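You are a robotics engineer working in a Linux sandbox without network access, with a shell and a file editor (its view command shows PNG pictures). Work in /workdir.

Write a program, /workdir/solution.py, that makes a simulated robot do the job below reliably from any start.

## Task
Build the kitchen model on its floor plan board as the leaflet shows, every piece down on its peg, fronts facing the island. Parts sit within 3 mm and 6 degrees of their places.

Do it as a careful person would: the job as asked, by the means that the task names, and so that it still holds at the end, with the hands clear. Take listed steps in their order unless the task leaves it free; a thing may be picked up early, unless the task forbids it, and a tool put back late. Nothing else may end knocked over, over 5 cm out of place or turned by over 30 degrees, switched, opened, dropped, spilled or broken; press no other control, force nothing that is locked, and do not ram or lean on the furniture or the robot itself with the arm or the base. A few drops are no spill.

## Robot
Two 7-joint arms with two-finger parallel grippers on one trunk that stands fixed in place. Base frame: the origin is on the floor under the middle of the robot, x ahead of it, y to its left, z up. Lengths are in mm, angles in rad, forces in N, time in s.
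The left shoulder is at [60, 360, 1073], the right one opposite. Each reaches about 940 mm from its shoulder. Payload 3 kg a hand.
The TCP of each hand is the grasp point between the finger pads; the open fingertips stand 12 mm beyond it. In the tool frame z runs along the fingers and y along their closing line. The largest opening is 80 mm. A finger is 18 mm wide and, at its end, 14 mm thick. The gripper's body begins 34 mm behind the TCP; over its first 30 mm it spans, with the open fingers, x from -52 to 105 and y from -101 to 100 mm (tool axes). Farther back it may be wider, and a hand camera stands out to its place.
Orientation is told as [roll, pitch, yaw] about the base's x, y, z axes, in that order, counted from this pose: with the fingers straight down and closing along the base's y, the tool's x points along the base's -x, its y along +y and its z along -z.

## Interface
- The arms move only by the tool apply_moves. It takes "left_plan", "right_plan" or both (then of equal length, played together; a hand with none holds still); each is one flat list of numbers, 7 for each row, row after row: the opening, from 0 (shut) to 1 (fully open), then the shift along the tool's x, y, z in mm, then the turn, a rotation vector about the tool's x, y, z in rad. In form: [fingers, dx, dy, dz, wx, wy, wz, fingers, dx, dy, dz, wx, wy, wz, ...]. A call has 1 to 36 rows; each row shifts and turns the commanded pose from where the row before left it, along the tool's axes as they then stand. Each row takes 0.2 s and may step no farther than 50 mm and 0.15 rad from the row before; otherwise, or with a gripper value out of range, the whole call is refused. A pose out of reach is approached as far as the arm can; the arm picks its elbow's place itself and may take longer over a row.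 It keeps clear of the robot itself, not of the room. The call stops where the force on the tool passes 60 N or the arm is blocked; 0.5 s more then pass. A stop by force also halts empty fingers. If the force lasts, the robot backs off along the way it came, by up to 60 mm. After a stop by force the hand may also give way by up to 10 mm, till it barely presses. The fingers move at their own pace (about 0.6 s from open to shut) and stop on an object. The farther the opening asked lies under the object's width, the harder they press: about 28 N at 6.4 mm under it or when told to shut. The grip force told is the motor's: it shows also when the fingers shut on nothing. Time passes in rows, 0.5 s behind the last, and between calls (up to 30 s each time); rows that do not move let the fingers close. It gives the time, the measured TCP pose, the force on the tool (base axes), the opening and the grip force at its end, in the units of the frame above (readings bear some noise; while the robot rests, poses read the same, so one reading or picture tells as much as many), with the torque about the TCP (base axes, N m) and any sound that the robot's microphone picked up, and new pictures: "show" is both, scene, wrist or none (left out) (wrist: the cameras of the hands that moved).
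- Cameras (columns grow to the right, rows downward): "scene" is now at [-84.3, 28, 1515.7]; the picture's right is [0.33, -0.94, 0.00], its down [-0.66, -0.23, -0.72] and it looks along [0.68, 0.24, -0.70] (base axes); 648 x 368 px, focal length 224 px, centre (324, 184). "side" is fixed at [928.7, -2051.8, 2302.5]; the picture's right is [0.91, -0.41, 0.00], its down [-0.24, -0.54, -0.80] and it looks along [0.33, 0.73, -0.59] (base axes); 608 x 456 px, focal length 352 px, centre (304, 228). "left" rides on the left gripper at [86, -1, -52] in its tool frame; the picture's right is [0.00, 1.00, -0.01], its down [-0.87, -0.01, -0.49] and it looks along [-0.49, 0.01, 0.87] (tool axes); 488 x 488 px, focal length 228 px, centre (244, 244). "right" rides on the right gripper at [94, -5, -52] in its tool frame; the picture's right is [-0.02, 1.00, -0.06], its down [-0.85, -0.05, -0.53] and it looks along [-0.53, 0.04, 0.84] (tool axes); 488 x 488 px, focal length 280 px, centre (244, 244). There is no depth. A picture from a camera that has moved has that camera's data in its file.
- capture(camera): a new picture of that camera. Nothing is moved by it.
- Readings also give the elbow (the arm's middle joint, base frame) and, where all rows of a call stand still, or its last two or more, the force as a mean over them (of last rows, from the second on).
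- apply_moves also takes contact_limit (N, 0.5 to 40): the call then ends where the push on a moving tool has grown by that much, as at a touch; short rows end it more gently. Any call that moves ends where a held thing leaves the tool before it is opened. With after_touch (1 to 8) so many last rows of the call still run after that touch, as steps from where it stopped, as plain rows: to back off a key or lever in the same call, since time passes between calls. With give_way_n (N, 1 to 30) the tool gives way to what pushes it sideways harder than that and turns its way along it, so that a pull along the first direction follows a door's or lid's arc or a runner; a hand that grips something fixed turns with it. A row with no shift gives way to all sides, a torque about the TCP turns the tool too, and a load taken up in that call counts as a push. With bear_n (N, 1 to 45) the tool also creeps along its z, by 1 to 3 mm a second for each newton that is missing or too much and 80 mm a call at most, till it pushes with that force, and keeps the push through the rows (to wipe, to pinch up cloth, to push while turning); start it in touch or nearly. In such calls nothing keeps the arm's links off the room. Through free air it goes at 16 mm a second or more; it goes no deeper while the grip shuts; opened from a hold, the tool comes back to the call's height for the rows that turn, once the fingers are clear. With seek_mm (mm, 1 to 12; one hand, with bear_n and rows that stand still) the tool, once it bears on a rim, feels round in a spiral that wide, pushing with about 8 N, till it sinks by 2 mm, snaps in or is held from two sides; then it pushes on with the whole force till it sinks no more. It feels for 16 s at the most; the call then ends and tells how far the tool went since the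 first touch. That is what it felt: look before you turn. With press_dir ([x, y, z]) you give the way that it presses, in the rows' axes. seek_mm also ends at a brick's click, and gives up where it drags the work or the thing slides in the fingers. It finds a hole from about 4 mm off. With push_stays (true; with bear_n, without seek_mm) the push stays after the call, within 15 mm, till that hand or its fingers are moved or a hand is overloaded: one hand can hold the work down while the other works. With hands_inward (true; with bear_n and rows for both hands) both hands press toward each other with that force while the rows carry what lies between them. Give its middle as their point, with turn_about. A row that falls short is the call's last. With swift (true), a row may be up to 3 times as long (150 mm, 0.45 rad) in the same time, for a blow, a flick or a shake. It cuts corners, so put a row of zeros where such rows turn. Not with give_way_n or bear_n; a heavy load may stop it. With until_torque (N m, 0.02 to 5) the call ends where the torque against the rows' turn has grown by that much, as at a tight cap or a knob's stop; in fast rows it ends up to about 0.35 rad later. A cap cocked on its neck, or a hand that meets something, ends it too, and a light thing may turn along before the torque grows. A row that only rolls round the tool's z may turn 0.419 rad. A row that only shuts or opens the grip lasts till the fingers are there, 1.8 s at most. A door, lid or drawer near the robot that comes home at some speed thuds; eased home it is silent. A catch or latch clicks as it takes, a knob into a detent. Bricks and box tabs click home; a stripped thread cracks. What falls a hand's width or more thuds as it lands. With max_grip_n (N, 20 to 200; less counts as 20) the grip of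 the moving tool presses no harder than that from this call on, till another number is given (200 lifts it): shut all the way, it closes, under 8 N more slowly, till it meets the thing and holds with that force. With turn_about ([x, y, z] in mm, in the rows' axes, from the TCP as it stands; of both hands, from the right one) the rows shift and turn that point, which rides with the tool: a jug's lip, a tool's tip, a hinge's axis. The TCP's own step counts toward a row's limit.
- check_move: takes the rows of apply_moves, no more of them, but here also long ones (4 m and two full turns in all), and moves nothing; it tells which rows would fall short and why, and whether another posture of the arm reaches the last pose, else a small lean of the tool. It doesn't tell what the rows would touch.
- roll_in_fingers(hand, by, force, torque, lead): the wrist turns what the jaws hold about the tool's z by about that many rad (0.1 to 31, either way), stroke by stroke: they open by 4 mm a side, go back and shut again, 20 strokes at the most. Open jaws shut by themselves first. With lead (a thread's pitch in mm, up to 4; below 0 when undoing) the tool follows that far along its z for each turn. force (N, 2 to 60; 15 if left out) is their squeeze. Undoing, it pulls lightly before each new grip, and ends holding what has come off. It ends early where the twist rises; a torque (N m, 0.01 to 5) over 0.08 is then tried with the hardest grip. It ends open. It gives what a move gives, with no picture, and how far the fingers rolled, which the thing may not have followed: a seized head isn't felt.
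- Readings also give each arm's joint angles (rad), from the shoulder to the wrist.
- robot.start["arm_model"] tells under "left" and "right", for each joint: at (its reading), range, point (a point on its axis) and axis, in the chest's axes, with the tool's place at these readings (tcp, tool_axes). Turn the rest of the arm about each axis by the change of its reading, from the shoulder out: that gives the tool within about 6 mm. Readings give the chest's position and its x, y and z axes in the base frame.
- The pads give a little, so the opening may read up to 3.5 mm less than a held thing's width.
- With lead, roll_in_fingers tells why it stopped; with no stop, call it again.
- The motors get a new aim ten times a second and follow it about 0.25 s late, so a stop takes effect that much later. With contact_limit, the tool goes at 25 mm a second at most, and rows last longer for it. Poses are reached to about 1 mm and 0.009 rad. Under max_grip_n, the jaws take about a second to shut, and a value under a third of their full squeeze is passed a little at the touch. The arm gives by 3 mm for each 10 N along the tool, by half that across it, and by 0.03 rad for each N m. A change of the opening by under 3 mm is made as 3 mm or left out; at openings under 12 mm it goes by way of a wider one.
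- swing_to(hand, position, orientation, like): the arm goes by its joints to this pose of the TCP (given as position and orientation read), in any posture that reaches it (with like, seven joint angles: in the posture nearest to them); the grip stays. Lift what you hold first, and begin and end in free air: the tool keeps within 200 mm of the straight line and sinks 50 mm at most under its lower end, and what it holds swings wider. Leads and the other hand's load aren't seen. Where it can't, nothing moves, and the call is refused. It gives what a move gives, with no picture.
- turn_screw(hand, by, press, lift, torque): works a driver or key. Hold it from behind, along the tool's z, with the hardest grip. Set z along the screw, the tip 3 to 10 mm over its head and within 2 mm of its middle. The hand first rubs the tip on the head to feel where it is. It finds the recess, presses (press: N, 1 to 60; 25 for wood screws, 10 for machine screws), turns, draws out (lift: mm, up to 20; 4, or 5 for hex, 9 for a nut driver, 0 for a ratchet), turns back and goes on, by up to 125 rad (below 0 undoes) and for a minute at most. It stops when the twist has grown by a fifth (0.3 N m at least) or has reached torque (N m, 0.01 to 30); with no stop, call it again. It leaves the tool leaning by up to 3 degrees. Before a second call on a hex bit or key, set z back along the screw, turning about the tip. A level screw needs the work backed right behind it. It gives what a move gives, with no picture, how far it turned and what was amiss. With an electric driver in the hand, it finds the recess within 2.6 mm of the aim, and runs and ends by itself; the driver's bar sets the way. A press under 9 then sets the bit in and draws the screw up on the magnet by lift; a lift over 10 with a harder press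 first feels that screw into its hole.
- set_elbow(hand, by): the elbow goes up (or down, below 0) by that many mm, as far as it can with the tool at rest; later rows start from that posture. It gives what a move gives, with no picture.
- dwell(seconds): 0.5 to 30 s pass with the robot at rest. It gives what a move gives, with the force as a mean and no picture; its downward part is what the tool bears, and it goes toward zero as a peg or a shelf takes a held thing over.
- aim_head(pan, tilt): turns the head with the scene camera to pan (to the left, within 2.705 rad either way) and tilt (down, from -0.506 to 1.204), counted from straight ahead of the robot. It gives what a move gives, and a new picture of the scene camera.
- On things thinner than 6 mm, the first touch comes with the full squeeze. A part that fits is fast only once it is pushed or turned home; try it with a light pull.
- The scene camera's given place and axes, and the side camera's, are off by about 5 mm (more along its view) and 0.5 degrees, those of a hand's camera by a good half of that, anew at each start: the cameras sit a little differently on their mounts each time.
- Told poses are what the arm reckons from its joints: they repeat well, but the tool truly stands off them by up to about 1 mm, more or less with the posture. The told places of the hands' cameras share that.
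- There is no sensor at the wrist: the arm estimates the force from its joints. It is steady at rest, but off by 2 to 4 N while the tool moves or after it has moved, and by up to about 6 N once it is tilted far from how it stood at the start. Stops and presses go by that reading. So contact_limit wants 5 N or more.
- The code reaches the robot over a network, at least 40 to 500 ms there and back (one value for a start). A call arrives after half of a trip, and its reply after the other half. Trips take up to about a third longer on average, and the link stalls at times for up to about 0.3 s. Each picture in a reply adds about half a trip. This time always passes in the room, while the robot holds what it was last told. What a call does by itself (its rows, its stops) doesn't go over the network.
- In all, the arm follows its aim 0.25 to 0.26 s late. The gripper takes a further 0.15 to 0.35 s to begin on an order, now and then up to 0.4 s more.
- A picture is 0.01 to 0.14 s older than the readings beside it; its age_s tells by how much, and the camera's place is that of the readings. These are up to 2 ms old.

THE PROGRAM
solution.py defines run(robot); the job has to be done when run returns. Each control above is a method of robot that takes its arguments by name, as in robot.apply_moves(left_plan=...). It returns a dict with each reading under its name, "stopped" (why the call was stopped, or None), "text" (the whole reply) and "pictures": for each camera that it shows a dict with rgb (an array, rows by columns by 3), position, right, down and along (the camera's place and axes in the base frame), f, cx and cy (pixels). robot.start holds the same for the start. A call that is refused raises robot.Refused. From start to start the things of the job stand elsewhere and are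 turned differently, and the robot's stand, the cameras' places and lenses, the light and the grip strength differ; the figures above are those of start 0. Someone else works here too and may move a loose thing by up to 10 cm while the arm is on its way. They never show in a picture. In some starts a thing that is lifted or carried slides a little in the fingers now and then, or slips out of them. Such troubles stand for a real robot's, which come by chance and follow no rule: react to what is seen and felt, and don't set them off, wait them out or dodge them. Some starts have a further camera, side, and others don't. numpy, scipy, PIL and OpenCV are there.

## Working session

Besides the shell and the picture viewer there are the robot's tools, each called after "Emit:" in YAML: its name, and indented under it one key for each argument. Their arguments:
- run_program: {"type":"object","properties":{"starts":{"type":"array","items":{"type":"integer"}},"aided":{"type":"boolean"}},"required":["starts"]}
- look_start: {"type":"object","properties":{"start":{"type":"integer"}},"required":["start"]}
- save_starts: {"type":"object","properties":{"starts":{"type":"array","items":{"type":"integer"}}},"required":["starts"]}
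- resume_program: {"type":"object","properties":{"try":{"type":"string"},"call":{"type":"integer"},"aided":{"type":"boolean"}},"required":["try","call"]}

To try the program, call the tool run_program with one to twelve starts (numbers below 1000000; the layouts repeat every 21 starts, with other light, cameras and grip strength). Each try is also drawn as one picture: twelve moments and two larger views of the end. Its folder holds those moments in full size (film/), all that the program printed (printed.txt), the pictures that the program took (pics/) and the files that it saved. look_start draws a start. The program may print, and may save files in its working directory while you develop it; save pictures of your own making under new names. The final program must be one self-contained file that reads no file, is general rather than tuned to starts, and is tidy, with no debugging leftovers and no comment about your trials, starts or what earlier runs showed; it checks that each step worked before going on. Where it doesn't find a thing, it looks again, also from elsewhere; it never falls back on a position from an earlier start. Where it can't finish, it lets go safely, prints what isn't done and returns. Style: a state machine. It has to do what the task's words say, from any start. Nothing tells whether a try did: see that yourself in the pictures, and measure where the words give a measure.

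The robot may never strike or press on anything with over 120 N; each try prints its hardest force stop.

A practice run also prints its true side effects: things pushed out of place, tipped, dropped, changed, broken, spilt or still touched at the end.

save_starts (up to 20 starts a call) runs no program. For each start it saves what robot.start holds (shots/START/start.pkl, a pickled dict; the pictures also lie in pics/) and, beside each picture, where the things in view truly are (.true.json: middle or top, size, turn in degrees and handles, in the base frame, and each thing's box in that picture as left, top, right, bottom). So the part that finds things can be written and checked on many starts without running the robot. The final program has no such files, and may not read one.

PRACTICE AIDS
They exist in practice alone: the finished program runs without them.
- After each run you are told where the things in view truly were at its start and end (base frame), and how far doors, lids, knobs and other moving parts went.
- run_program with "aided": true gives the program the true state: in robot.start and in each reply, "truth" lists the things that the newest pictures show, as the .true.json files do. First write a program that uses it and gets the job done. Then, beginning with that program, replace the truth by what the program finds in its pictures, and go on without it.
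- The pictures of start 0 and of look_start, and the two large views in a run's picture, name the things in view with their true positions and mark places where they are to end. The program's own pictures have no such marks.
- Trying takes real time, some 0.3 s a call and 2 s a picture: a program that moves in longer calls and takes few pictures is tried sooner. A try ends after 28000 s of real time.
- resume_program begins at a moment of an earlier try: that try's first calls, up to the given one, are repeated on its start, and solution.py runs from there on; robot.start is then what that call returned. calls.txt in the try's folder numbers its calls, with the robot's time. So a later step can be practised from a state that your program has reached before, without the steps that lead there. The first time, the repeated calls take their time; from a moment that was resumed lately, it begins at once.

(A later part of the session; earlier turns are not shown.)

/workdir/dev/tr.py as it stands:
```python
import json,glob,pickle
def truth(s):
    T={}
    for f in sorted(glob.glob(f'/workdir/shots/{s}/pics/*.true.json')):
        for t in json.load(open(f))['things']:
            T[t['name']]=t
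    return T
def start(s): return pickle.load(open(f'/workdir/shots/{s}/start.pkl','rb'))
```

View /tmp/m0.png

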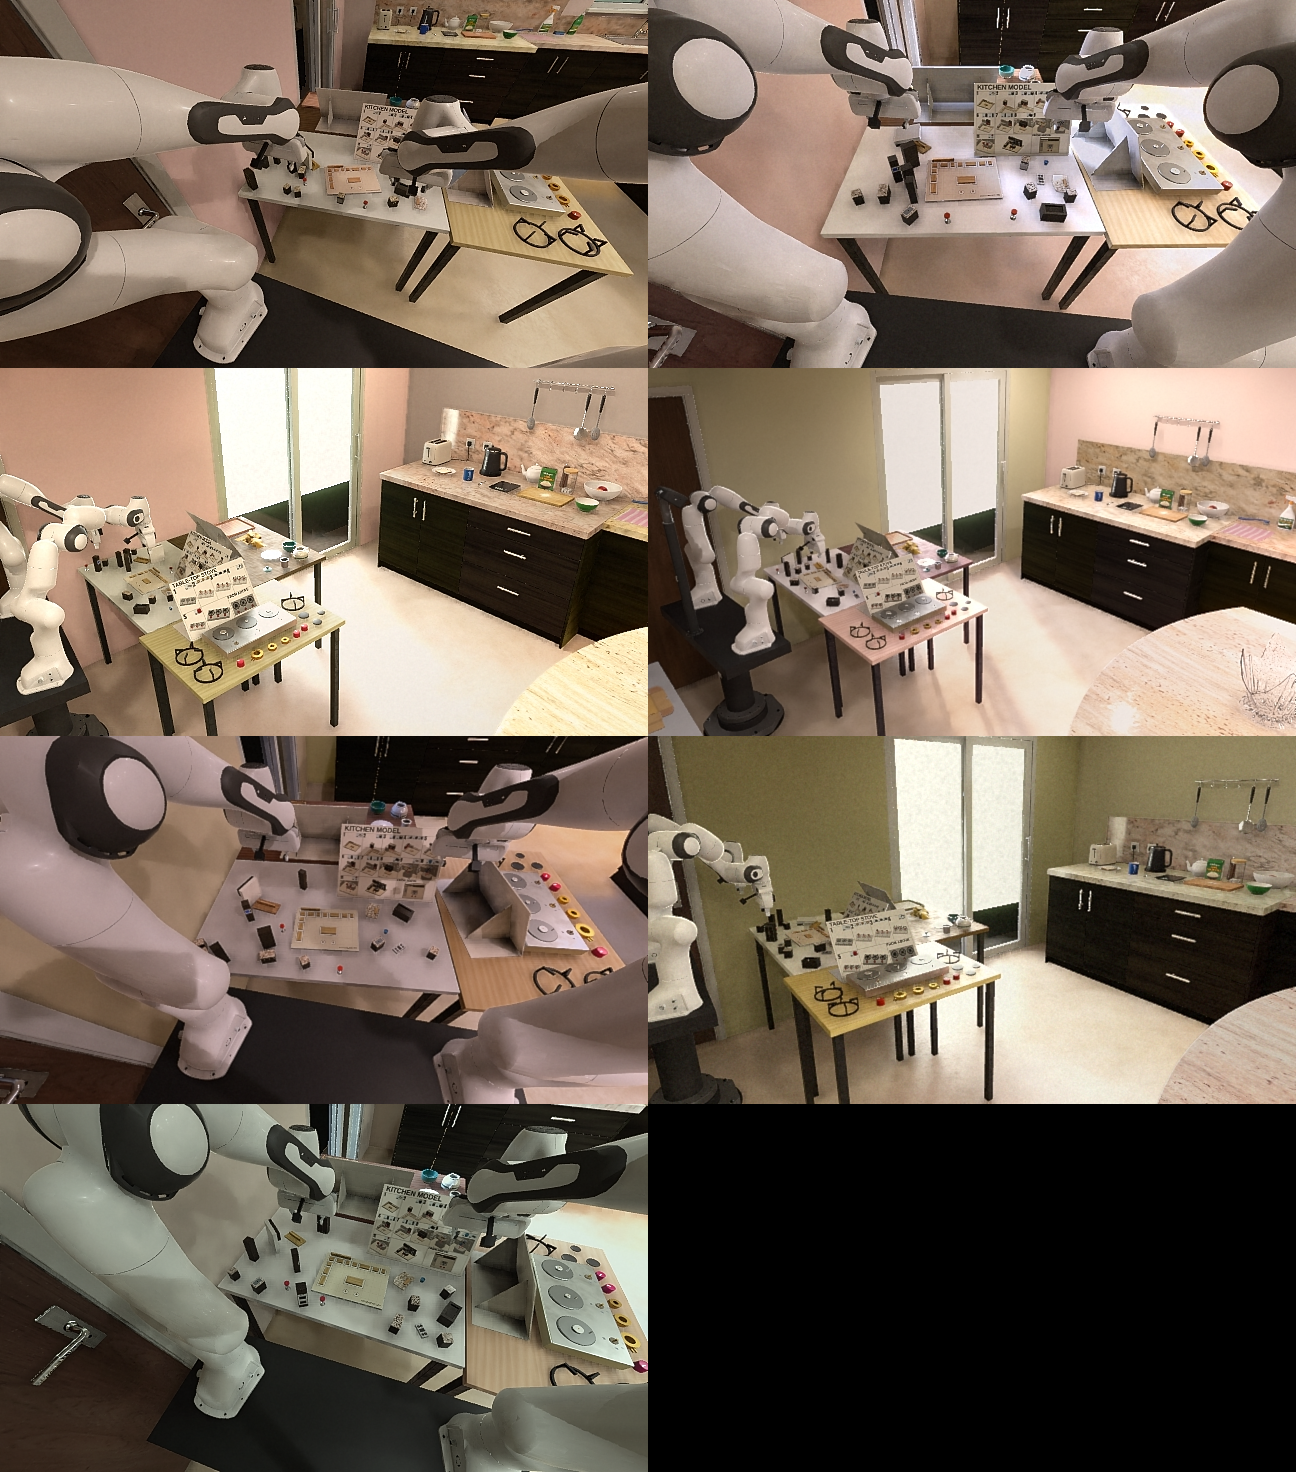

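View /tmp/m1.png

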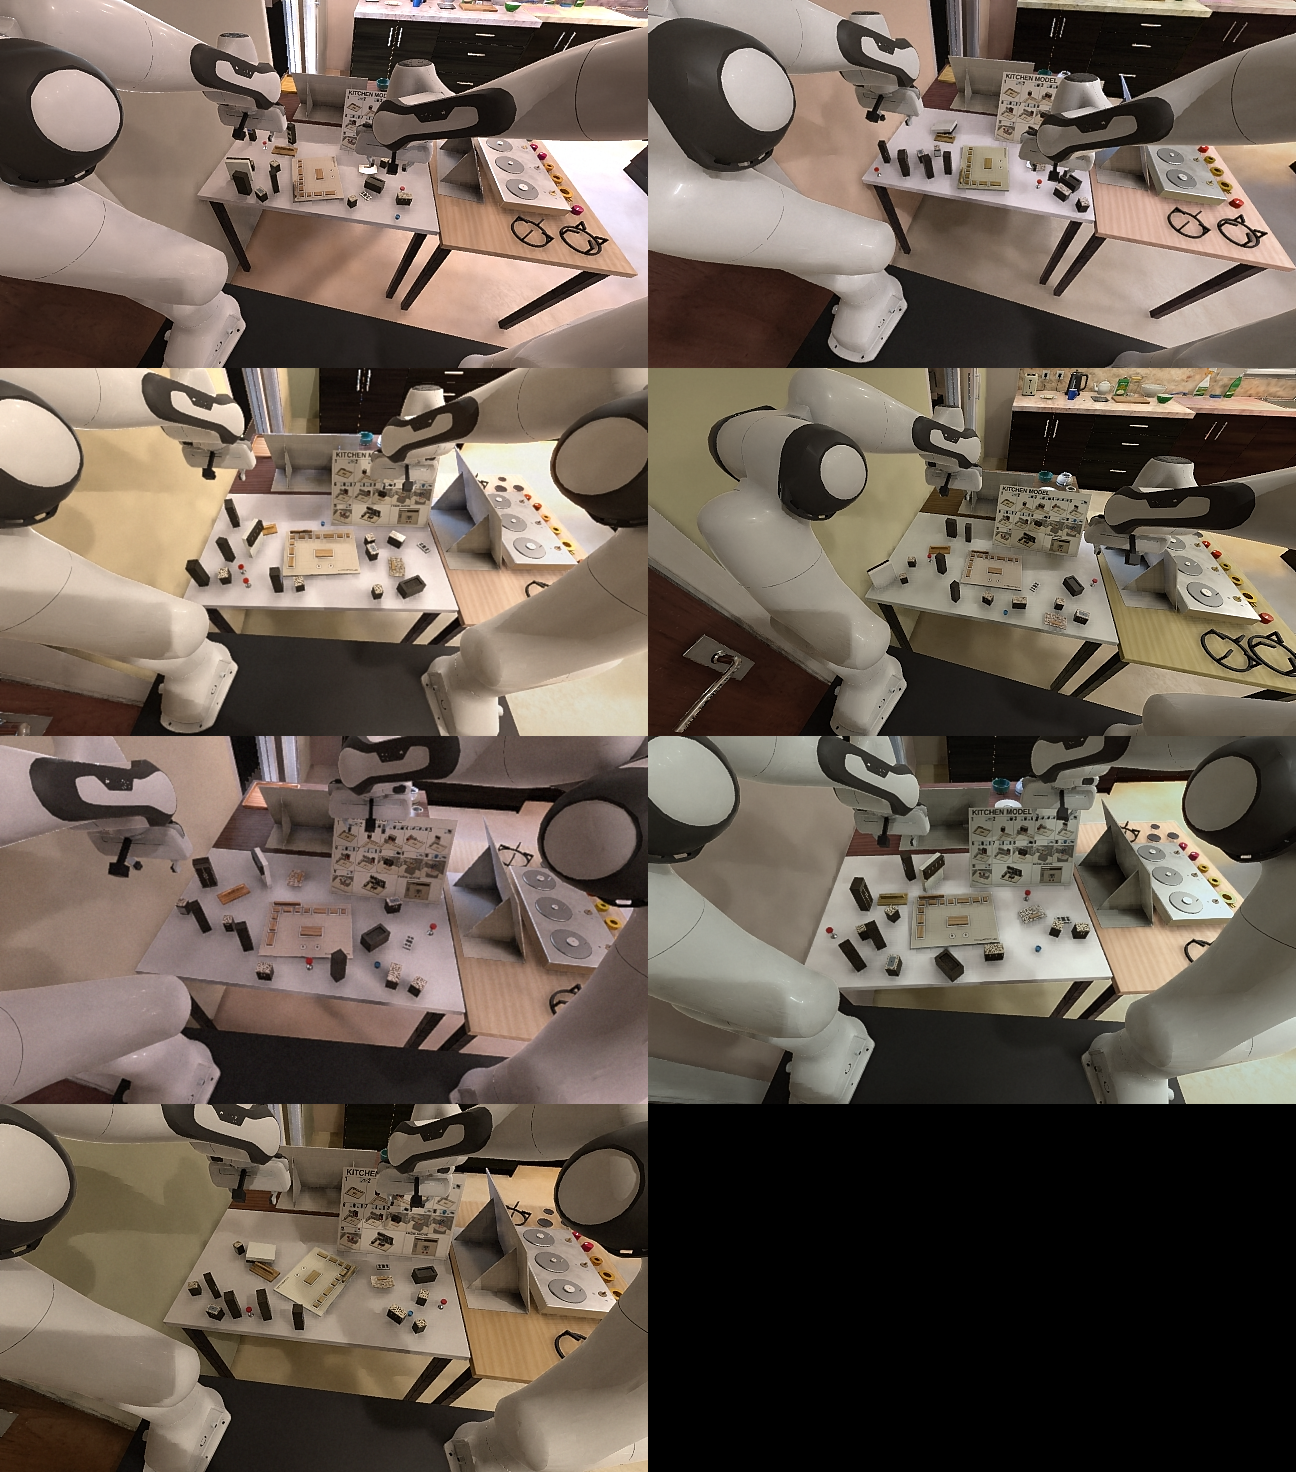

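View /tmp/m2.png

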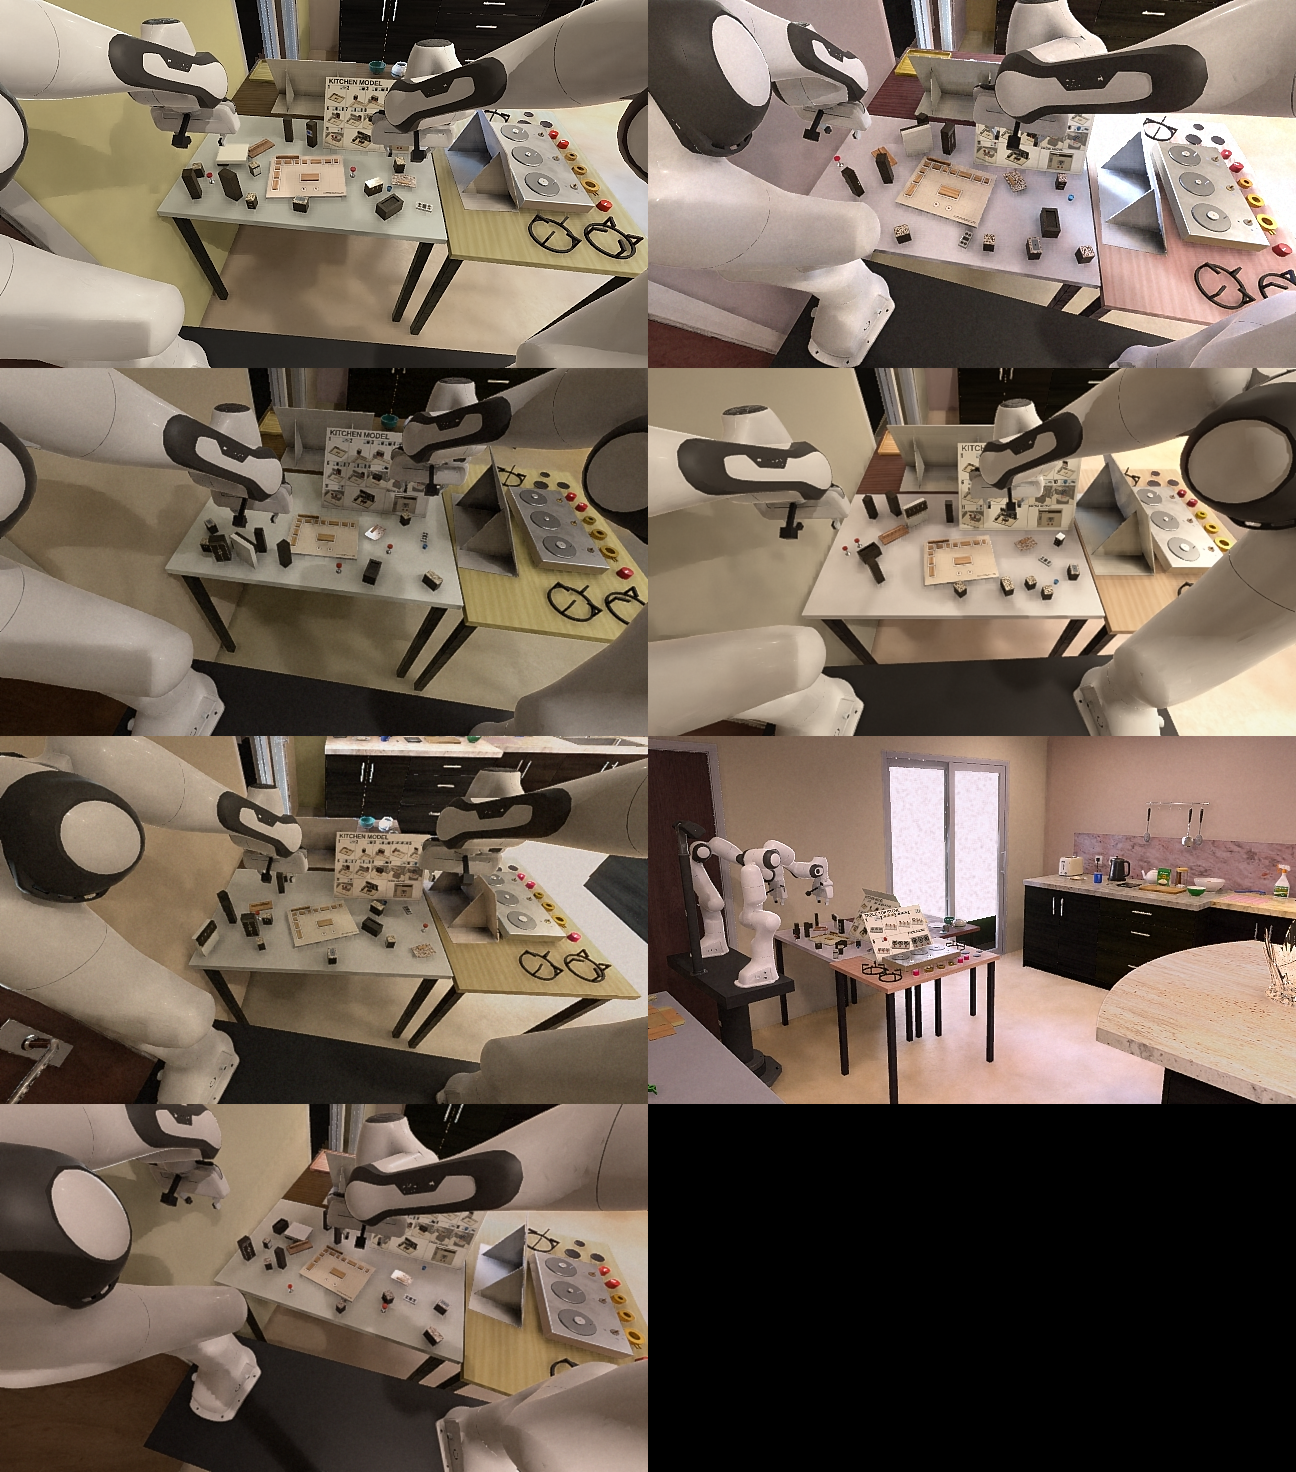

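```bash
cd /workdir/dev; python3 -c "
from tr import *
import numpy as np
for s,pts in ((4,[(339,161),(433,166),(341,88)]),(12,[(969-648,883-736),(1073-648,886-736)])):
    S=start(s);c=S['pictures']['scene']
    for u,v in pts:
        d=c['along']+c['right']*(u-c['cx'])/c['f']+c['down']*(v-c['cy'])/c['f']
        print(c['position']+d*(738-c['position'][2])/d[2], d)
    for n,t in truth(s).items(): print(n,t['centre'],t['size'],t['yaw'])
"

```

```text
[628.97395112  73.59723517 738.        ] [ 0.68687738  0.0576462  -0.73363428]
[ 670.39903535 -329.06946728  738.        ] [ 0.73922023 -0.33367692 -0.74643118]
[1211.00791884  141.85901274  738.        ] [ 0.92737381  0.09168691 -0.54679962]
floor plan board [452.0, 104.0, 751.0] [251.0, 195.0, 26.0] -83.0
corner block [286.0, 150.0, 759.0] [30.0, 28.0, 43.0] 36.0
narrow cabinet block [287.0, 543.0, 759.0] [35.0, 28.0, 43.0] 123.0
dishwasher block [400.0, -292.0, 759.0] [27.0, 28.0, 43.0] 66.0
sink block [404.0, -97.0, 759.0] [41.0, 28.0, 43.0] -44.0
wide cabinet block [285.0, 283.0, 759.0] [50.0, 28.0, 43.0] -70.0
microwave block [451.0, 414.0, 788.0] [28.0, 28.0, 100.0] -59.0
fridge block [344.0, 302.0, 788.0] [48.0, 28.0, 100.0] 119.0
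oven block [252.0, 438.0, 788.0] [33.0, 28.0, 100.0] 141.0
pantry block [661.0, 243.0, 788.0] [23.0, 28.0, 100.0] -22.0
cupboard wall block [550.0, 444.0, 788.0] [91.0, 28.0, 100.0] 160.0
island block [573.0, -193.0, 758.0] [71.0, 41.0, 40.0] 60.0
model island slab [574.0, -72.0, 745.0] [76.0, 53.0, 14.0] 170.0
hob block [411.0, -179.0, 742.0] [47.0, 22.0, 8.0] 135.0
model bowl piece [476.0, -128.0, 745.0] [17.0, 17.0, 14.0] 74.0
model stool piece [279.0, 26.0, 755.0] [19.0, 19.0, 35.0] 104.0
[676.75568678  58.81072705 738.        ] [ 0.71241791  0.05089328 -0.71348433]
[ 683.04508026 -354.10534062  738.        ] [ 0.72508806 -0.33708022 -0.72024776]
floor plan board [488.0, 100.0, 755.0] [292.0, 227.0, 30.0] -82.0
corner block [481.0, 315.0, 764.0] [35.0, 32.0, 50.0] 148.0
narrow cabinet block [448.0, -328.0, 764.0] [41.0, 32.0, 50.0] -87.0
drawer block [398.0, 392.0, 764.0] [28.0, 32.0, 50.0] 32.0
dishwasher block [452.0, -248.0, 764.0] [31.0, 32.0, 50.0] -21.0
sink block [283.0, 263.0, 764.0] [48.0, 32.0, 50.0] 179.0
wide cabinet block [347.0, -40.0, 764.0] [58.0, 32.0, 50.0] -81.0
microwave block [690.0, 296.0, 798.0] [32.0, 32.0, 117.0] -141.0
fridge block [534.0, 430.0, 798.0] [56.0, 32.0, 117.0] 1.0
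oven block [288.0, 379.0, 798.0] [38.0, 32.0, 117.0] -135.0
pantry block [364.0, 331.0, 798.0] [27.0, 32.0, 117.0] 34.0
cupboard wall block [657.0, 194.0, 798.0] [106.0, 32.0, 117.0] -30.0
island block [295.0, 94.0, 763.0] [82.0, 48.0, 47.0] -134.0
model island slab [526.0, -175.0, 748.0] [89.0, 62.0, 17.0] 115.0
hob block [507.0, -284.0, 744.0] [54.0, 26.0, 10.0] -82.0
model bowl piece [379.0, -185.0, 748.0] [19.0, 19.0, 16.0] 123.0
```

Emit:
look_start:
  start: 12

```text
t: 0.0
left_position: [570.7, 265.8, 1003.8]
left_orientation: [0.0, 0.0, 0.002]
left_wrist_force: [0.0, 0.0, 0.0]
left_wrist_torque: [0.0, 0.0, 0.0]
left_finger_gap: 80.0
left_grip_force: 0.0
left_joint angles: [0.12, -0.003, 0.063, 2.257, 0.0, 0.888, 0.183]
left_elbow: [140.1, 344.9, 1388.9]
right_position: [662.0, -192.9, 1044.6]
right_orientation: [0.0, -0.002, 0.002]
right_wrist_force: [0.0, 0.0, 0.0]
right_wrist_torque: [0.0, 0.0, 0.0]
right_finger_gap: 80.0
right_grip_force: 0.0
right_joint angles: [0.199, 0.251, 0.079, 1.808, -0.023, 1.082, 0.284]
right_elbow: [213.8, -321.9, 1359.0]
chest position: [-0.1, -0.0, 1073.0]
chest axes: [[1.0, 0.0004, 0.0], [-0.0004, 1.0, 0.0], [0.0, 0.0, 1.0]]
head pan, tilt: [0.056, 0.922]
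pictures: runs/003_start12/pics/000_scene.png, runs/003_start12/pics/000_right.png, runs/003_start12/pics/000_left.png, runs/003_start12/pics/000_side.png
```

View /workdir/runs/003_start12/pics/000_scene.png

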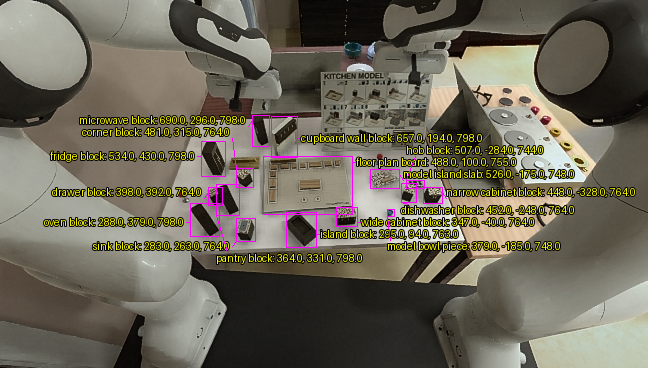

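```bash
cd /workdir/dev; cat > base.py <<'E'
import numpy as np, json, pickle
from scipy.spatial.transform import Rotation as Rot
R0=np.diag([-1.,1.,-1.])
def rpy2R(o): return Rot.from_euler('xyz',o).as_matrix()@R0
def R2rpy(R): return Rot.from_matrix(R@R0).as_euler('xyz')
def Rz(a): return Rot.from_euler('z',a).as_matrix()
def unit(v): v=np.asarray(v,float); return v/np.linalg.norm(v)
class Bot:
    def __init__(s,robot):
        s.r=robot; s.last=robot.start; s.grip={'left':1.,'right':1.}
        s.cam={}
        for h in ('left','right'):
            p,R=s.pose(h); c=robot.start['pictures'][h] if h in robot.start.get('pictures',{}) else robot.capture(camera=h)['pictures'][h]
            s.cam[h]=(R.T@(c['position']-p),R.T@np.array([c['right'],c['down'],c['along']]).T)
    def pose(s,h): return np.array(s.last[h+'_position']),rpy2R(s.last[h+'_orientation'])
    def rows(s,h,p1,R1,step=40,ast=0.13,g=None):
        p,R=s.pose(h); g=s.grip[h] if g is None else g
        rv=Rot.from_matrix(R.T@R1).as_rotvec()
        n=int(max(1,np.ceil(np.linalg.norm(p1-p)/step),np.ceil(np.linalg.norm(rv)/ast)))
        out=[]
        for i in range(n):
            Ri=R@Rot.from_rotvec(rv*i/n).as_matrix()
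            out+=[g,*(Ri.T@(p1-p)/n),*(rv/n)]
        return [float(x) for x in out]
    def move(s,h,p1,R1=None,step=40,g=None,**kw):
        if R1 is None: R1=s.pose(h)[1]
        if g is not None: s.grip[h]=g
        p1=np.array(p1,float)
        s.last=s.r.apply_moves(**{h+'_plan':s.rows(h,p1,R1,step)},**kw)
        p,R=s.pose(h)
        print('move',h,p1.round(1),'err',(p-p1).round(1),round(np.linalg.norm(Rot.from_matrix(R.T@R1).as_rotvec()),4),s.last['stopped'],s.last[h+'_joint angles'],s.last[h+'_wrist_force'],s.last[h+'_finger_gap'],s.last['t'])
        return s.last
    def campose(s,h,eye,target,down):
        z=unit(np.array(target,float)-eye); y=np.array(down,float); y=unit(y-z*(y@z)); x=np.cross(y,z)
        Rc=np.array([x,y,z]).T
        t,C=s.cam[h]; U,_,V=np.linalg.svd(Rc@C.T); R=U@V
        return np.array(eye)-R@t,R
    def look(s,h,eye,target,down):
        p,R=s.campose(h,eye,target,down)
        return s.move(h,p,R,show='wrist')
E
cat base.py > ../solution.py; cat >> ../solution.py <<'E'
def run(robot):
    b=Bot(robot)
    print(robot.start.get('truth'))
    print([m for m in dir(robot) if not m.startswith('_')])
    h='right'
    b.move(h,[520,-150,1080])
    # leaflet centre about (720,-148,880)
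    r=b.look(h,[440,-148,1060],[720,-148,880],[0,0,1])
    print(r['text'],r.keys(),r.get('truth'))
    for z in (980,890,800):
        for y in (0,-100,-200,-290):
            x=680+(z-740)*0.3
            b.look(h,[x-150,y,z+(70 if z>850 else 110)],[x,y,z],[0,0,1])
    b.move(h,[450,-200,1080],R0)
    h='left'
    b.look(h,[488,100,1000],[488,100,740],[1,0,0])
    for x in (430,540):
        for y in (20,100,190):
            r=b.look(h,[x,y,890],[x,y,740],[1,0,0])
            print([t['name'] for t in r['truth']])
    print(r['truth'])
    b.move(h,[488,200,1000],R0)
E
```

```text
(no output)
```

```bash
cd /workdir; sed -i 's/\[x,y,890\]/[x-30,y,900]/' solution.py
```

```text
(no output)
```

Emit:
run_program:
  starts: [12]
  aided: true

```text
start 12: the program ran to its end; ended at 35 s after 23 calls; force stops 0; side effects: none; picture: runs/004_start12/film.png
truly, at the start (base frame, mm): floor plan board middle [488.0, 100.0, 755.0], turned -82.0 degrees; corner block middle [481.0, 315.0, 764.0], turned 148.0 degrees; narrow cabinet block middle [448.0, -328.0, 764.0], turned -87.0 degrees; drawer block middle [398.0, 392.0, 764.0], turned 32.0 degrees; dishwasher block middle [452.0, -248.0, 764.0], turned -21.0 degrees; sink block middle [283.0, 263.0, 764.0], turned 179.0 degrees; wide cabinet block middle [347.0, -40.0, 764.0], turned -81.0 degrees; microwave block middle [690.0, 296.0, 798.0], turned -141.0 degrees; fridge block middle [534.0, 430.0, 798.0], turned 1.0 degrees; oven block middle [288.0, 379.0, 798.0], turned -135.0 degrees; pantry block middle [364.0, 331.0, 798.0], turned 34.0 degrees; cupboard wall block middle [657.0, 194.0, 798.0], turned -30.0 degrees; island block middle [295.0, 94.0, 763.0], turned -134.0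 degrees; model island slab middle [526.0, -175.0, 748.0], turned 115.0 degrees; hob block middle [507.0, -284.0, 744.0], turned -82.0 degrees; model bowl piece middle [379.0, -185.0, 748.0], turned 123.0 degrees
truly, at the end (base frame, mm): floor plan board middle [488.0, 100.0, 755.0], turned -82.0 degrees; corner block middle [481.0, 315.0, 764.0], turned 148.0 degrees; narrow cabinet block middle [448.0, -328.0, 764.0], turned -87.0 degrees; drawer block middle [398.0, 392.0, 764.0], turned 32.0 degrees; dishwasher block middle [452.0, -248.0, 764.0], turned -21.0 degrees; sink block middle [283.0, 263.0, 764.0], turned 179.0 degrees; wide cabinet block middle [347.0, -40.0, 764.0], turned -81.0 degrees; microwave block middle [733.0, 346.0, 798.0], turned -40.0 degrees; fridge block middle [534.0, 430.0, 798.0], turned 1.0 degrees; oven block middle [288.0, 379.0, 798.0], turned -135.0 degrees; pantry block middle [364.0, 331.0, 798.0], turned 34.0 degrees; cupboard wall block middle [675.0, 218.0, 756.0], turned -24.0 degrees; island block middle [295.0, 94.0, 763.0], turned -134.0 degrees; model island slab middle [526.0, -175.0, 748.0], turned 115.0 degrees; hob block middle [507.0, -284.0, 744.0], turned -82.0 degrees; model bowl piece middle [379.0, -185.0, 748.0], turned 123.0 degrees
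d slab', 'hob block', 'model bowl piece']
[{'name': 'floor plan board', 'centre': [488.0, 100.0, 755.0], 'size': [292.0, 227.0, 30.0], 'yaw': -82.0, 'tilt': 0, 'foot_top_z': [739.0, 770.0]}, {'name': 'corner block', 'centre': [481.0, 315.0, 764.0], 'size': [35.0, 32.0, 50.0], 'yaw': 148.0, 'tilt': 0, 'foot_top_z': [739.0, 789.0]}, {'name': 'narrow cabinet block', 'centre': [448.0, -328.0, 764.0], 'size': [41.0, 32.0, 50.0], 'yaw': -87.0, 'tilt': 0, 'foot_top_z': [739.0, 789.0]}, {'name': 'drawer block', 'centre': [398.0, 392.0, 764.0], 'size': [28.0, 32.0, 50.0], 'yaw': 32.0, 'tilt': 0, 'foot_top_z': [739.0, 789.0]}, {'name': 'dishwasher block', 'centre': [452.0, -248.0, 764.0], 'size': [31.0, 32.0, 50.0], 'yaw': -21.0, 'tilt': 0, 'foot_top_z': [739.0, 789.0]}, {'name': 'sink block', 'centre': [283.0, 263.0, 764.0], 'size': [48.0, 32.0, 50.0], 'yaw': 179.0, 'tilt': 0, 'foot_top_z': [739.0, 789.0]}, {'name': 'wide cabinet block', 'centre': [347.0, -40.0, 764.0], 'size': [58.0, 32.0, 50.0], 'yaw': -81.0, 'tilt': 0, 'foot_top_z': [739.0, 789.0]}, {'name': 'microwave block', 'centre': [733.0, 346.0, 798.0], 'size': [32.0, 32.0, 117.0], 'yaw': -40.0, 'tilt': 0, 'foot_top_z': [739.0, 856.0]}, {'name': 'fridge block', 'centre': [534.0, 430.0, 798.0], 'size': [56.0, 32.0, 117.0], 'yaw': 1.0, 'tilt': 0, 'foot_top_z': [739.0, 856.0]}, {'name': 'oven block', 'centre': [288.0, 379.0, 798.0], 'size': [38.0, 32.0, 117.0], 'yaw': -135.0, 'tilt': 0, 'foot_top_z': [739.0, 856.0]}, {'name': 'pantry block', 'centre': [364.0, 331.0, 798.0], 'size': [27.0, 32.0, 117.0], 'yaw': 34.0, 'tilt': 0, 'foot_top_z': [739.0, 856.0]}, {'name': 'cupboard wall block', 'centre': [676.0, 219.0, 757.0], 'size': [106.0, 32.0, 117.0], 'yaw': -24.0, 'tilt': 89, 'foot_top_z': [739.0, 774.0]}, {'name': 'island block',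 'centre': [295.0, 94.0, 763.0], 'size': [82.0, 48.0, 47.0], 'yaw': -134.0, 'tilt': 0, 'foot_top_z': [739.0, 786.0]}, {'name': 'model island slab', 'centre': [526.0, -175.0, 748.0], 'size': [89.0, 62.0, 17.0], 'yaw': 115.0, 'tilt': 0, 'foot_top_z': [739.0, 756.0]}, {'name': 'hob block', 'centre': [507.0, -284.0, 744.0], 'size': [54.0, 26.0, 10.0], 'yaw': -82.0, 'tilt': 0, 'foot_top_z': [739.0, 749.0]}, {'name': 'model bowl piece', 'centre': [379.0, -185.0, 748.0], 'size': [19.0, 19.0, 16.0], 'yaw': 123.0, 'tilt': 0, 'foot_top_z': [739.0, 756.0]}]
move left [ 488.  200. 1000.] err [-0.3 -0.9  0.1] 0.0037 None [0.225, -0.178, 0.134, 2.468, 0.033, 0.85, 0.339] [-0.7, 1.3, 0.1] 80.0 34.9
```

```bash
cd /workdir/runs/004_start12; ls . pics film; cut -c1-300 printed.txt; cat calls.txt | cut -c1-200
```

```text
.:
calls.txt
film
film.png
pics
printed.txt
solution.py

film:
00_0s.png
01_6s.png
02_6s.png
03_12s.png
04_12s.png
05_18s.png
06_18s.png
07_24s.png
08_24s.png
09_30s.png
10_30s.png
11_35s.png

pics:
000_left.json
000_left.png
000_right.json
000_right.png
000_scene.json
000_scene.png
000_side.json
000_side.png
002_right.json
002_right.png
003_right.json
003_right.png
004_right.json
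004_right.png
006_right.json
006_right.png
007_right.json
007_right.png
008_right.json
008_right.png
009_right.json
009_right.png
011_right.json
011_right.png
012_right.json
012_right.png
013_right.json
013_right.png
014_right.json
014_right.png
016_right.json
016_right.png
017_right.json
017_right.png
019_left.json
019_left.png
021_left.json
021_left.png
022_left.json
022_left.png
023_left.json
023_left.png
024_left.json
024_left.png
026_left.json
026_left.png
027_left.json
027_left.png
[{'name': 'floor plan board', 'centre': [488.0, 100.0, 755.0], 'size': [292.0, 227.0, 30.0], 'yaw': -82.0, 'tilt': 0, 'foot_top_z': [739.0, 770.0]}, {'name': 'corner block', 'centre': [481.0, 315.0, 764.0], 'size': [35.0, 32.0, 50.0], 'yaw': 148.0, 'tilt': 0, 'foot_top_z': [739.0, 789.0]}, {'name': 
['Refused', 'start']
move right [ 520. -150. 1080.] err [-0.8 -0.2  0. ] 0.0036 None [0.272, -0.138, 0.152, 2.203, 0.021, 1.07, 0.412] [1.3, -1.5, 0.7] 80.0 1.4
move right [ 535.8 -151.8 1047.1] err [ 0.3 -0.  -0.6] 0.0044 None [0.223, -0.202, 0.197, 2.498, -0.166, 0.456, 0.607] [0.5, 0.3, 2.2] 80.0 2.8
t: 2.8
left_position: [570.6, 265.8, 1003.8]
left_orientation: [0.0, 0.0, 0.002]
left_wrist_force: [1.1, -0.6, 0.4]
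left_wrist_torque: [0.1, 0.14, 0.05]
left_finger_gap: 80.0
left_grip_force: 0.1
left_joint angles: [0.119, -0.003, 0.063, 2.257, 0.0, 0.888, 0.183]
left_elbow: [140.1, 344.9, 1388.9]
right_position: [536.1, -151.8, 1046.5]
right_orientation: [0.08, -0.4, -0.063]
right_wrist_force: [0.5, 0.3, 2.2]
right_wrist_torque: [-0.27, 0.02, -0.09]
right_finger_gap: 80.0
right_grip_force: 0.0
right_joint angles: [0.223, -0.202, 0.197, 2.498, -0.166, 0.456, 0.607]
right_elbow: [72.1, -341.0, 1399.0]
right joints allow a turn about the tool's z of: [2.269, -4.887]
chest position: [-0.1, -0.0, 1073.0]
chest axes: [[1.0, 0.0, 0.0], [0.0, 1.0, 0.0], [0.0, 0.0, 1.0]]
head pan, tilt: [0.056, 0.922] dict_keys(['stopped', 'text', 't', 'left_position', 'left_orientation', 'left_wrist_force', 'left_wrist_torque', 'left_finger_gap', 'left_grip_force', 'left_joint angles', 'left_elbow', 'right_position', 'right_orientation', 'right_wrist_force', 'right_wrist_torque', '
move right [ 698.6   -3.8 1050.1] err [0.4 0.1 0.1] 0.0097 None [0.321, 0.391, 0.23, 1.758, -0.574, 0.576, 0.984] [0.2, -1.9, 1.8] 80.0 4.6
move right [ 698.6 -103.8 1050.1] err [ 0.6 -0.3 -1.3] 0.0116 None [0.157, 0.257, 0.23, 1.979, -0.469, 0.419, 0.791] [1.0, 0.1, 0.3] 80.0 5.9
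move right [ 698.6 -203.8 1050.1] err [-0.2 -0.3  0.4] 0.007 None [-0.003, 0.164, 0.239, 2.115, -0.286, 0.346, 0.515] [0.0, 0.0, 1.0] 80.0 7.1
move right [ 698.6 -293.8 1050.1] err [-0.3 -0.2  1.2] 0.0064 None [-0.138, 0.119, 0.239, 2.18, -0.091, 0.311, 0.22] [0.5, 0.4, 2.5] 80.0 8.5
move right [671.6  -3.8 960.1] err [ 0.3  0.1 -1.2] 0.0068 None [0.456, 0.452, 0.068, 1.894, -0.709, 0.377, 1.173] [0.6, -1.1, 2.2] 80.0 10.7
move right [ 671.6 -103.8  960.1] err [ 0.5 -0.   0.2] 0.0108 None [0.293, 0.335, 0.068, 2.093, -0.665, 0.234, 1.002] [1.4, 0.9, 2.7] 80.0 11.9
move right [ 671.6 -203.8  960.1] err [-0.3  0.5 -0.4] 0.0069 None [0.106, 0.262, 0.091, 2.234, -0.571, 0.127, 0.789] [1.1, 0.0, 1.1] 80.0 13.2
move right [ 671.6 -293.8  960.1] err [-0.3 -0.3 -0.2] 0.0029 None [-0.192, 0.23, 0.255, 2.314, -0.356, 0.07, 0.433] [2.3, 0.3, 0.3] 80.0 14.4
move right [642.8  -3.8 891.2] err [ 1.1 -0.6 -0.6] 0.0086 None [0.38, 0.536, 0.171, 1.909, -0.534, 0.429, 1.031] [1.6, -1.2, 0.5] 80.0 16.7
move right [ 642.8 -103.8  891.2] err [ 0.3 -0.2  0.3] 0.0084 None [0.173, 0.426, 0.22, 2.108, -0.522, 0.312, 0.876] [1.4, 0.4, 1.5] 80.0 17.9
move right [ 642.8 -203.8  891.2] err [-0.3  0.7  0.2] 0.0012 None [-0.021, 0.354, 0.246, 2.244, -0.449, 0.229, 0.668] [0.7, 0.6, 2.1] 80.0 19.2
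move right [ 642.8 -293.8  891.2] err [-0.1  0.7  0.7] 0.0012 None [-0.248, 0.321, 0.319, 2.314, -0.339, 0.185, 0.412] [0.2, 1.3, 1.5] 80.0 20.4
move right [ 450. -200. 1080.] err [ 0.  -0.9 -0.6] 0.0075 None [-0.185, -0.457, 0.529, 2.454, 0.25, 1.096, 0.182] [2.2, -0.7, 1.6] 80.0 22.6
move left [528.7  91.4 904.3] err [-0.2  0.2  0. ] 0.0039 None [0.267, 0.538, 0.201, 1.74, 0.129, 1.456, 0.346] [1.7, 3.2, -0.9] 80.0 24.4
move left [457.7  11.4 813.4] err [ 0.1 -0.   0.2] 0.0027 None [0.417, 0.553, 0.246, 1.991, 0.124, 0.988, 0.496] [1.3, 0.2, -0.3] 80.0 25.9
['floor plan board', 'corner block', 'narrow cabinet block', 'drawer block', 'dishwasher block', 'sink block', 'wide cabinet block', 'microwave block', 'fridge block', 'oven block', 'pantry block', 'cupboard wall block', 'island block', 'model island slab', 'hob block', 'model bowl piece']
move left [457.7  91.4 813.4] err [-0.2 -0.6  0.1] 0.0015 None [0.328, 0.452, 0.211, 2.161, 0.119, 0.939, 0.38] [1.0, -0.7, -0.6] 80.0 27.1
['floor plan board', 'corner block', 'narrow cabinet block', 'drawer block', 'dishwasher block', 'sink block', 'wide cabinet block', 'microwave block', 'fridge block', 'oven block', 'pantry block', 'cupboard wall block', 'island block', 'model island slab', 'hob block', 'model bowl piece']
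move left [457.7 181.4 813.4] err [0.4 0.4 0.2] 0.0011 None [0.227, 0.365, 0.15, 2.299, 0.089, 0.906, 0.243] [-0.1, 0.7, -1.9] 80.0 28.3
['floor plan board', 'corner block', 'narrow cabinet block', 'drawer block', 'dishwasher block', 'sink block', 'wide cabinet block', 'microwave block', 'fridge block', 'oven block', 'pantry block', 'cupboard wall block', 'island block', 'model island slab', 'hob block', 'model bowl piece']
move left [567.7  11.4 813.4] err [ 0.6 -0.  -0.3] 0.0025 None [0.394, 0.782, 0.188, 1.564, 0.063, 1.203, 0.454] [1.3, 0.9, -0.4] 80.0 30.3
['floor plan board', 'corner block', 'narrow cabinet block', 'drawer block', 'dishwasher block', 'sink block', 'wide cabinet block', 'microwave block', 'fridge block', 'oven block', 'pantry block', 'cupboard wall block', 'island block', 'model island slab', 'hob block', 'model bowl piece']
move left [567.7  91.4 813.4] err [-1.  -0.1 -0.3] 0.0011 None [0.302, 0.672, 0.161, 1.758, 0.058, 1.131, 0.346] [0.1, -0.7, -1.8] 80.0 31.6
['floor plan board', 'corner block', 'narrow cabinet block', 'drawer block', 'dishwasher block', 'sink block', 'wide cabinet block', 'microwave block', 'fridge block', 'oven block', 'pantry block', 'cupboard wall block', 'island block', 'model island slab', 'hob block', 'model bowl piece']
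move left [567.7 181.4 813.4] err [ 0.4  0.3 -0. ] 0.0011 None [0.202, 0.59, 0.113, 1.895, 0.037, 1.089, 0.22] [0.9, -0.6, -0.9] 80.0 32.8
['floor plan board', 'corner block', 'narrow cabinet block', 'drawer block', 'dishwasher block', 'sink block', 'wide cabinet block', 'microwave block', 'fridge block', 'oven block', 'pantry block', 'cupboard wall block', 'island block', 'model island slab', 'hob block', 'model bowl piece']
[{'name': 'floor plan board', 'centre': [488.0, 100.0, 755.0], 'size': [292.0, 227.0, 30.0], 'yaw': -82.0, 'tilt': 0, 'foot_top_z': [739.0, 770.0]}, {'name': 'corner block', 'centre': [481.0, 315.0, 764.0], 'size': [35.0, 32.0, 50.0], 'yaw': 148.0, 'tilt': 0, 'foot_top_z': [739.0, 789.0]}, {'name': 
move left [ 488.  200. 1000.] err [-0.3 -0.9  0.1] 0.0037 None [0.225, -0.178, 0.134, 2.468, 0.033, 0.85, 0.339] [-0.7, 1.3, 0.1] 80.0 34.9
1 1.4 s apply_moves
2 2.8 s apply_moves
3 4.6 s apply_moves
4 5.9 s apply_moves
5 7.1 s apply_moves
6 8.5 s apply_moves
7 10.7 s apply_moves
8 11.9 s apply_moves
9 13.2 s apply_moves
10 14.4 s apply_moves
11 16.7 s apply_moves
12 17.9 s apply_moves
13 19.2 s apply_moves
14 20.4 s apply_moves
15 22.6 s apply_moves
16 24.4 s apply_moves
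17 25.9 s apply_moves
18 27.1 s apply_moves
19 28.3 s apply_moves
20 30.3 s apply_moves
21 31.6 s apply_moves
22 32.8 s apply_moves
23 34.9 s apply_moves
```

View /workdir/runs/004_start12/film.png

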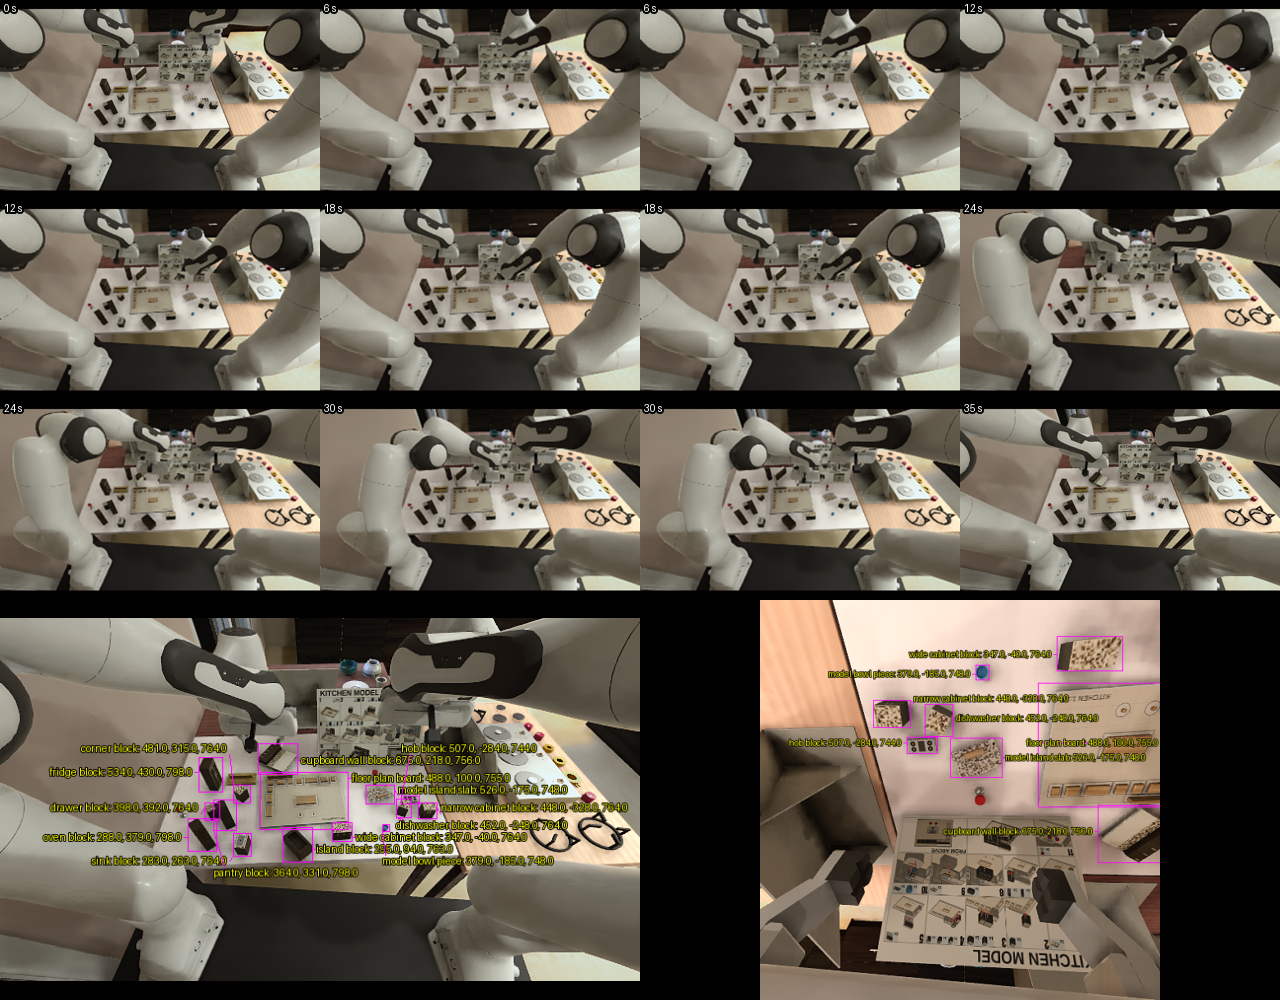

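```bash
cd /workdir/dev; cat > mos.py <<'E'
import sys,numpy as np
from PIL import Image
def mos(files,out,cols=2,scale=2,rot=0):
    ims=[Image.open(f).convert('RGB') if isinstance(f,str) else Image.fromarray(f) for f in files]
    ims=[i.rotate(rot).resize((int(i.width*scale),int(i.height*scale)),Image.LANCZOS) for i in ims]
    W=max(i.width for i in ims);H=max(i.height for i in ims)
    rows=(len(ims)+cols-1)//cols
    M=Image.new('RGB',(W*cols,H*rows))
    for k,i in enumerate(ims): M.paste(i,((k%cols)*W,(k//cols)*H))
    M.save(out)
if __name__=='__main__':
    mos(sys.argv[5:],sys.argv[1],int(sys.argv[2]),float(sys.argv[3]),int(sys.argv[4]))
E
cd ../runs/004_start12/pics; python3 /workdir/dev/mos.py /tmp/a.png 1 2.5 180 002_right.png;  python3 /workdir/dev/mos.py /tmp/b.png 2 2 180 003_right.png 004_right.png 006_right.png 007_right.png; python3 /workdir/dev/mos.py /tmp/c.png 2 2 180 008_right.png 009_right.png 011_right.png 012_right.png; python3 /workdir/dev/mos.py /tmp/d.png 2 2 180 013_right.png 014_right.png 016_right.png 017_right.png
```

```text
(no output)
```

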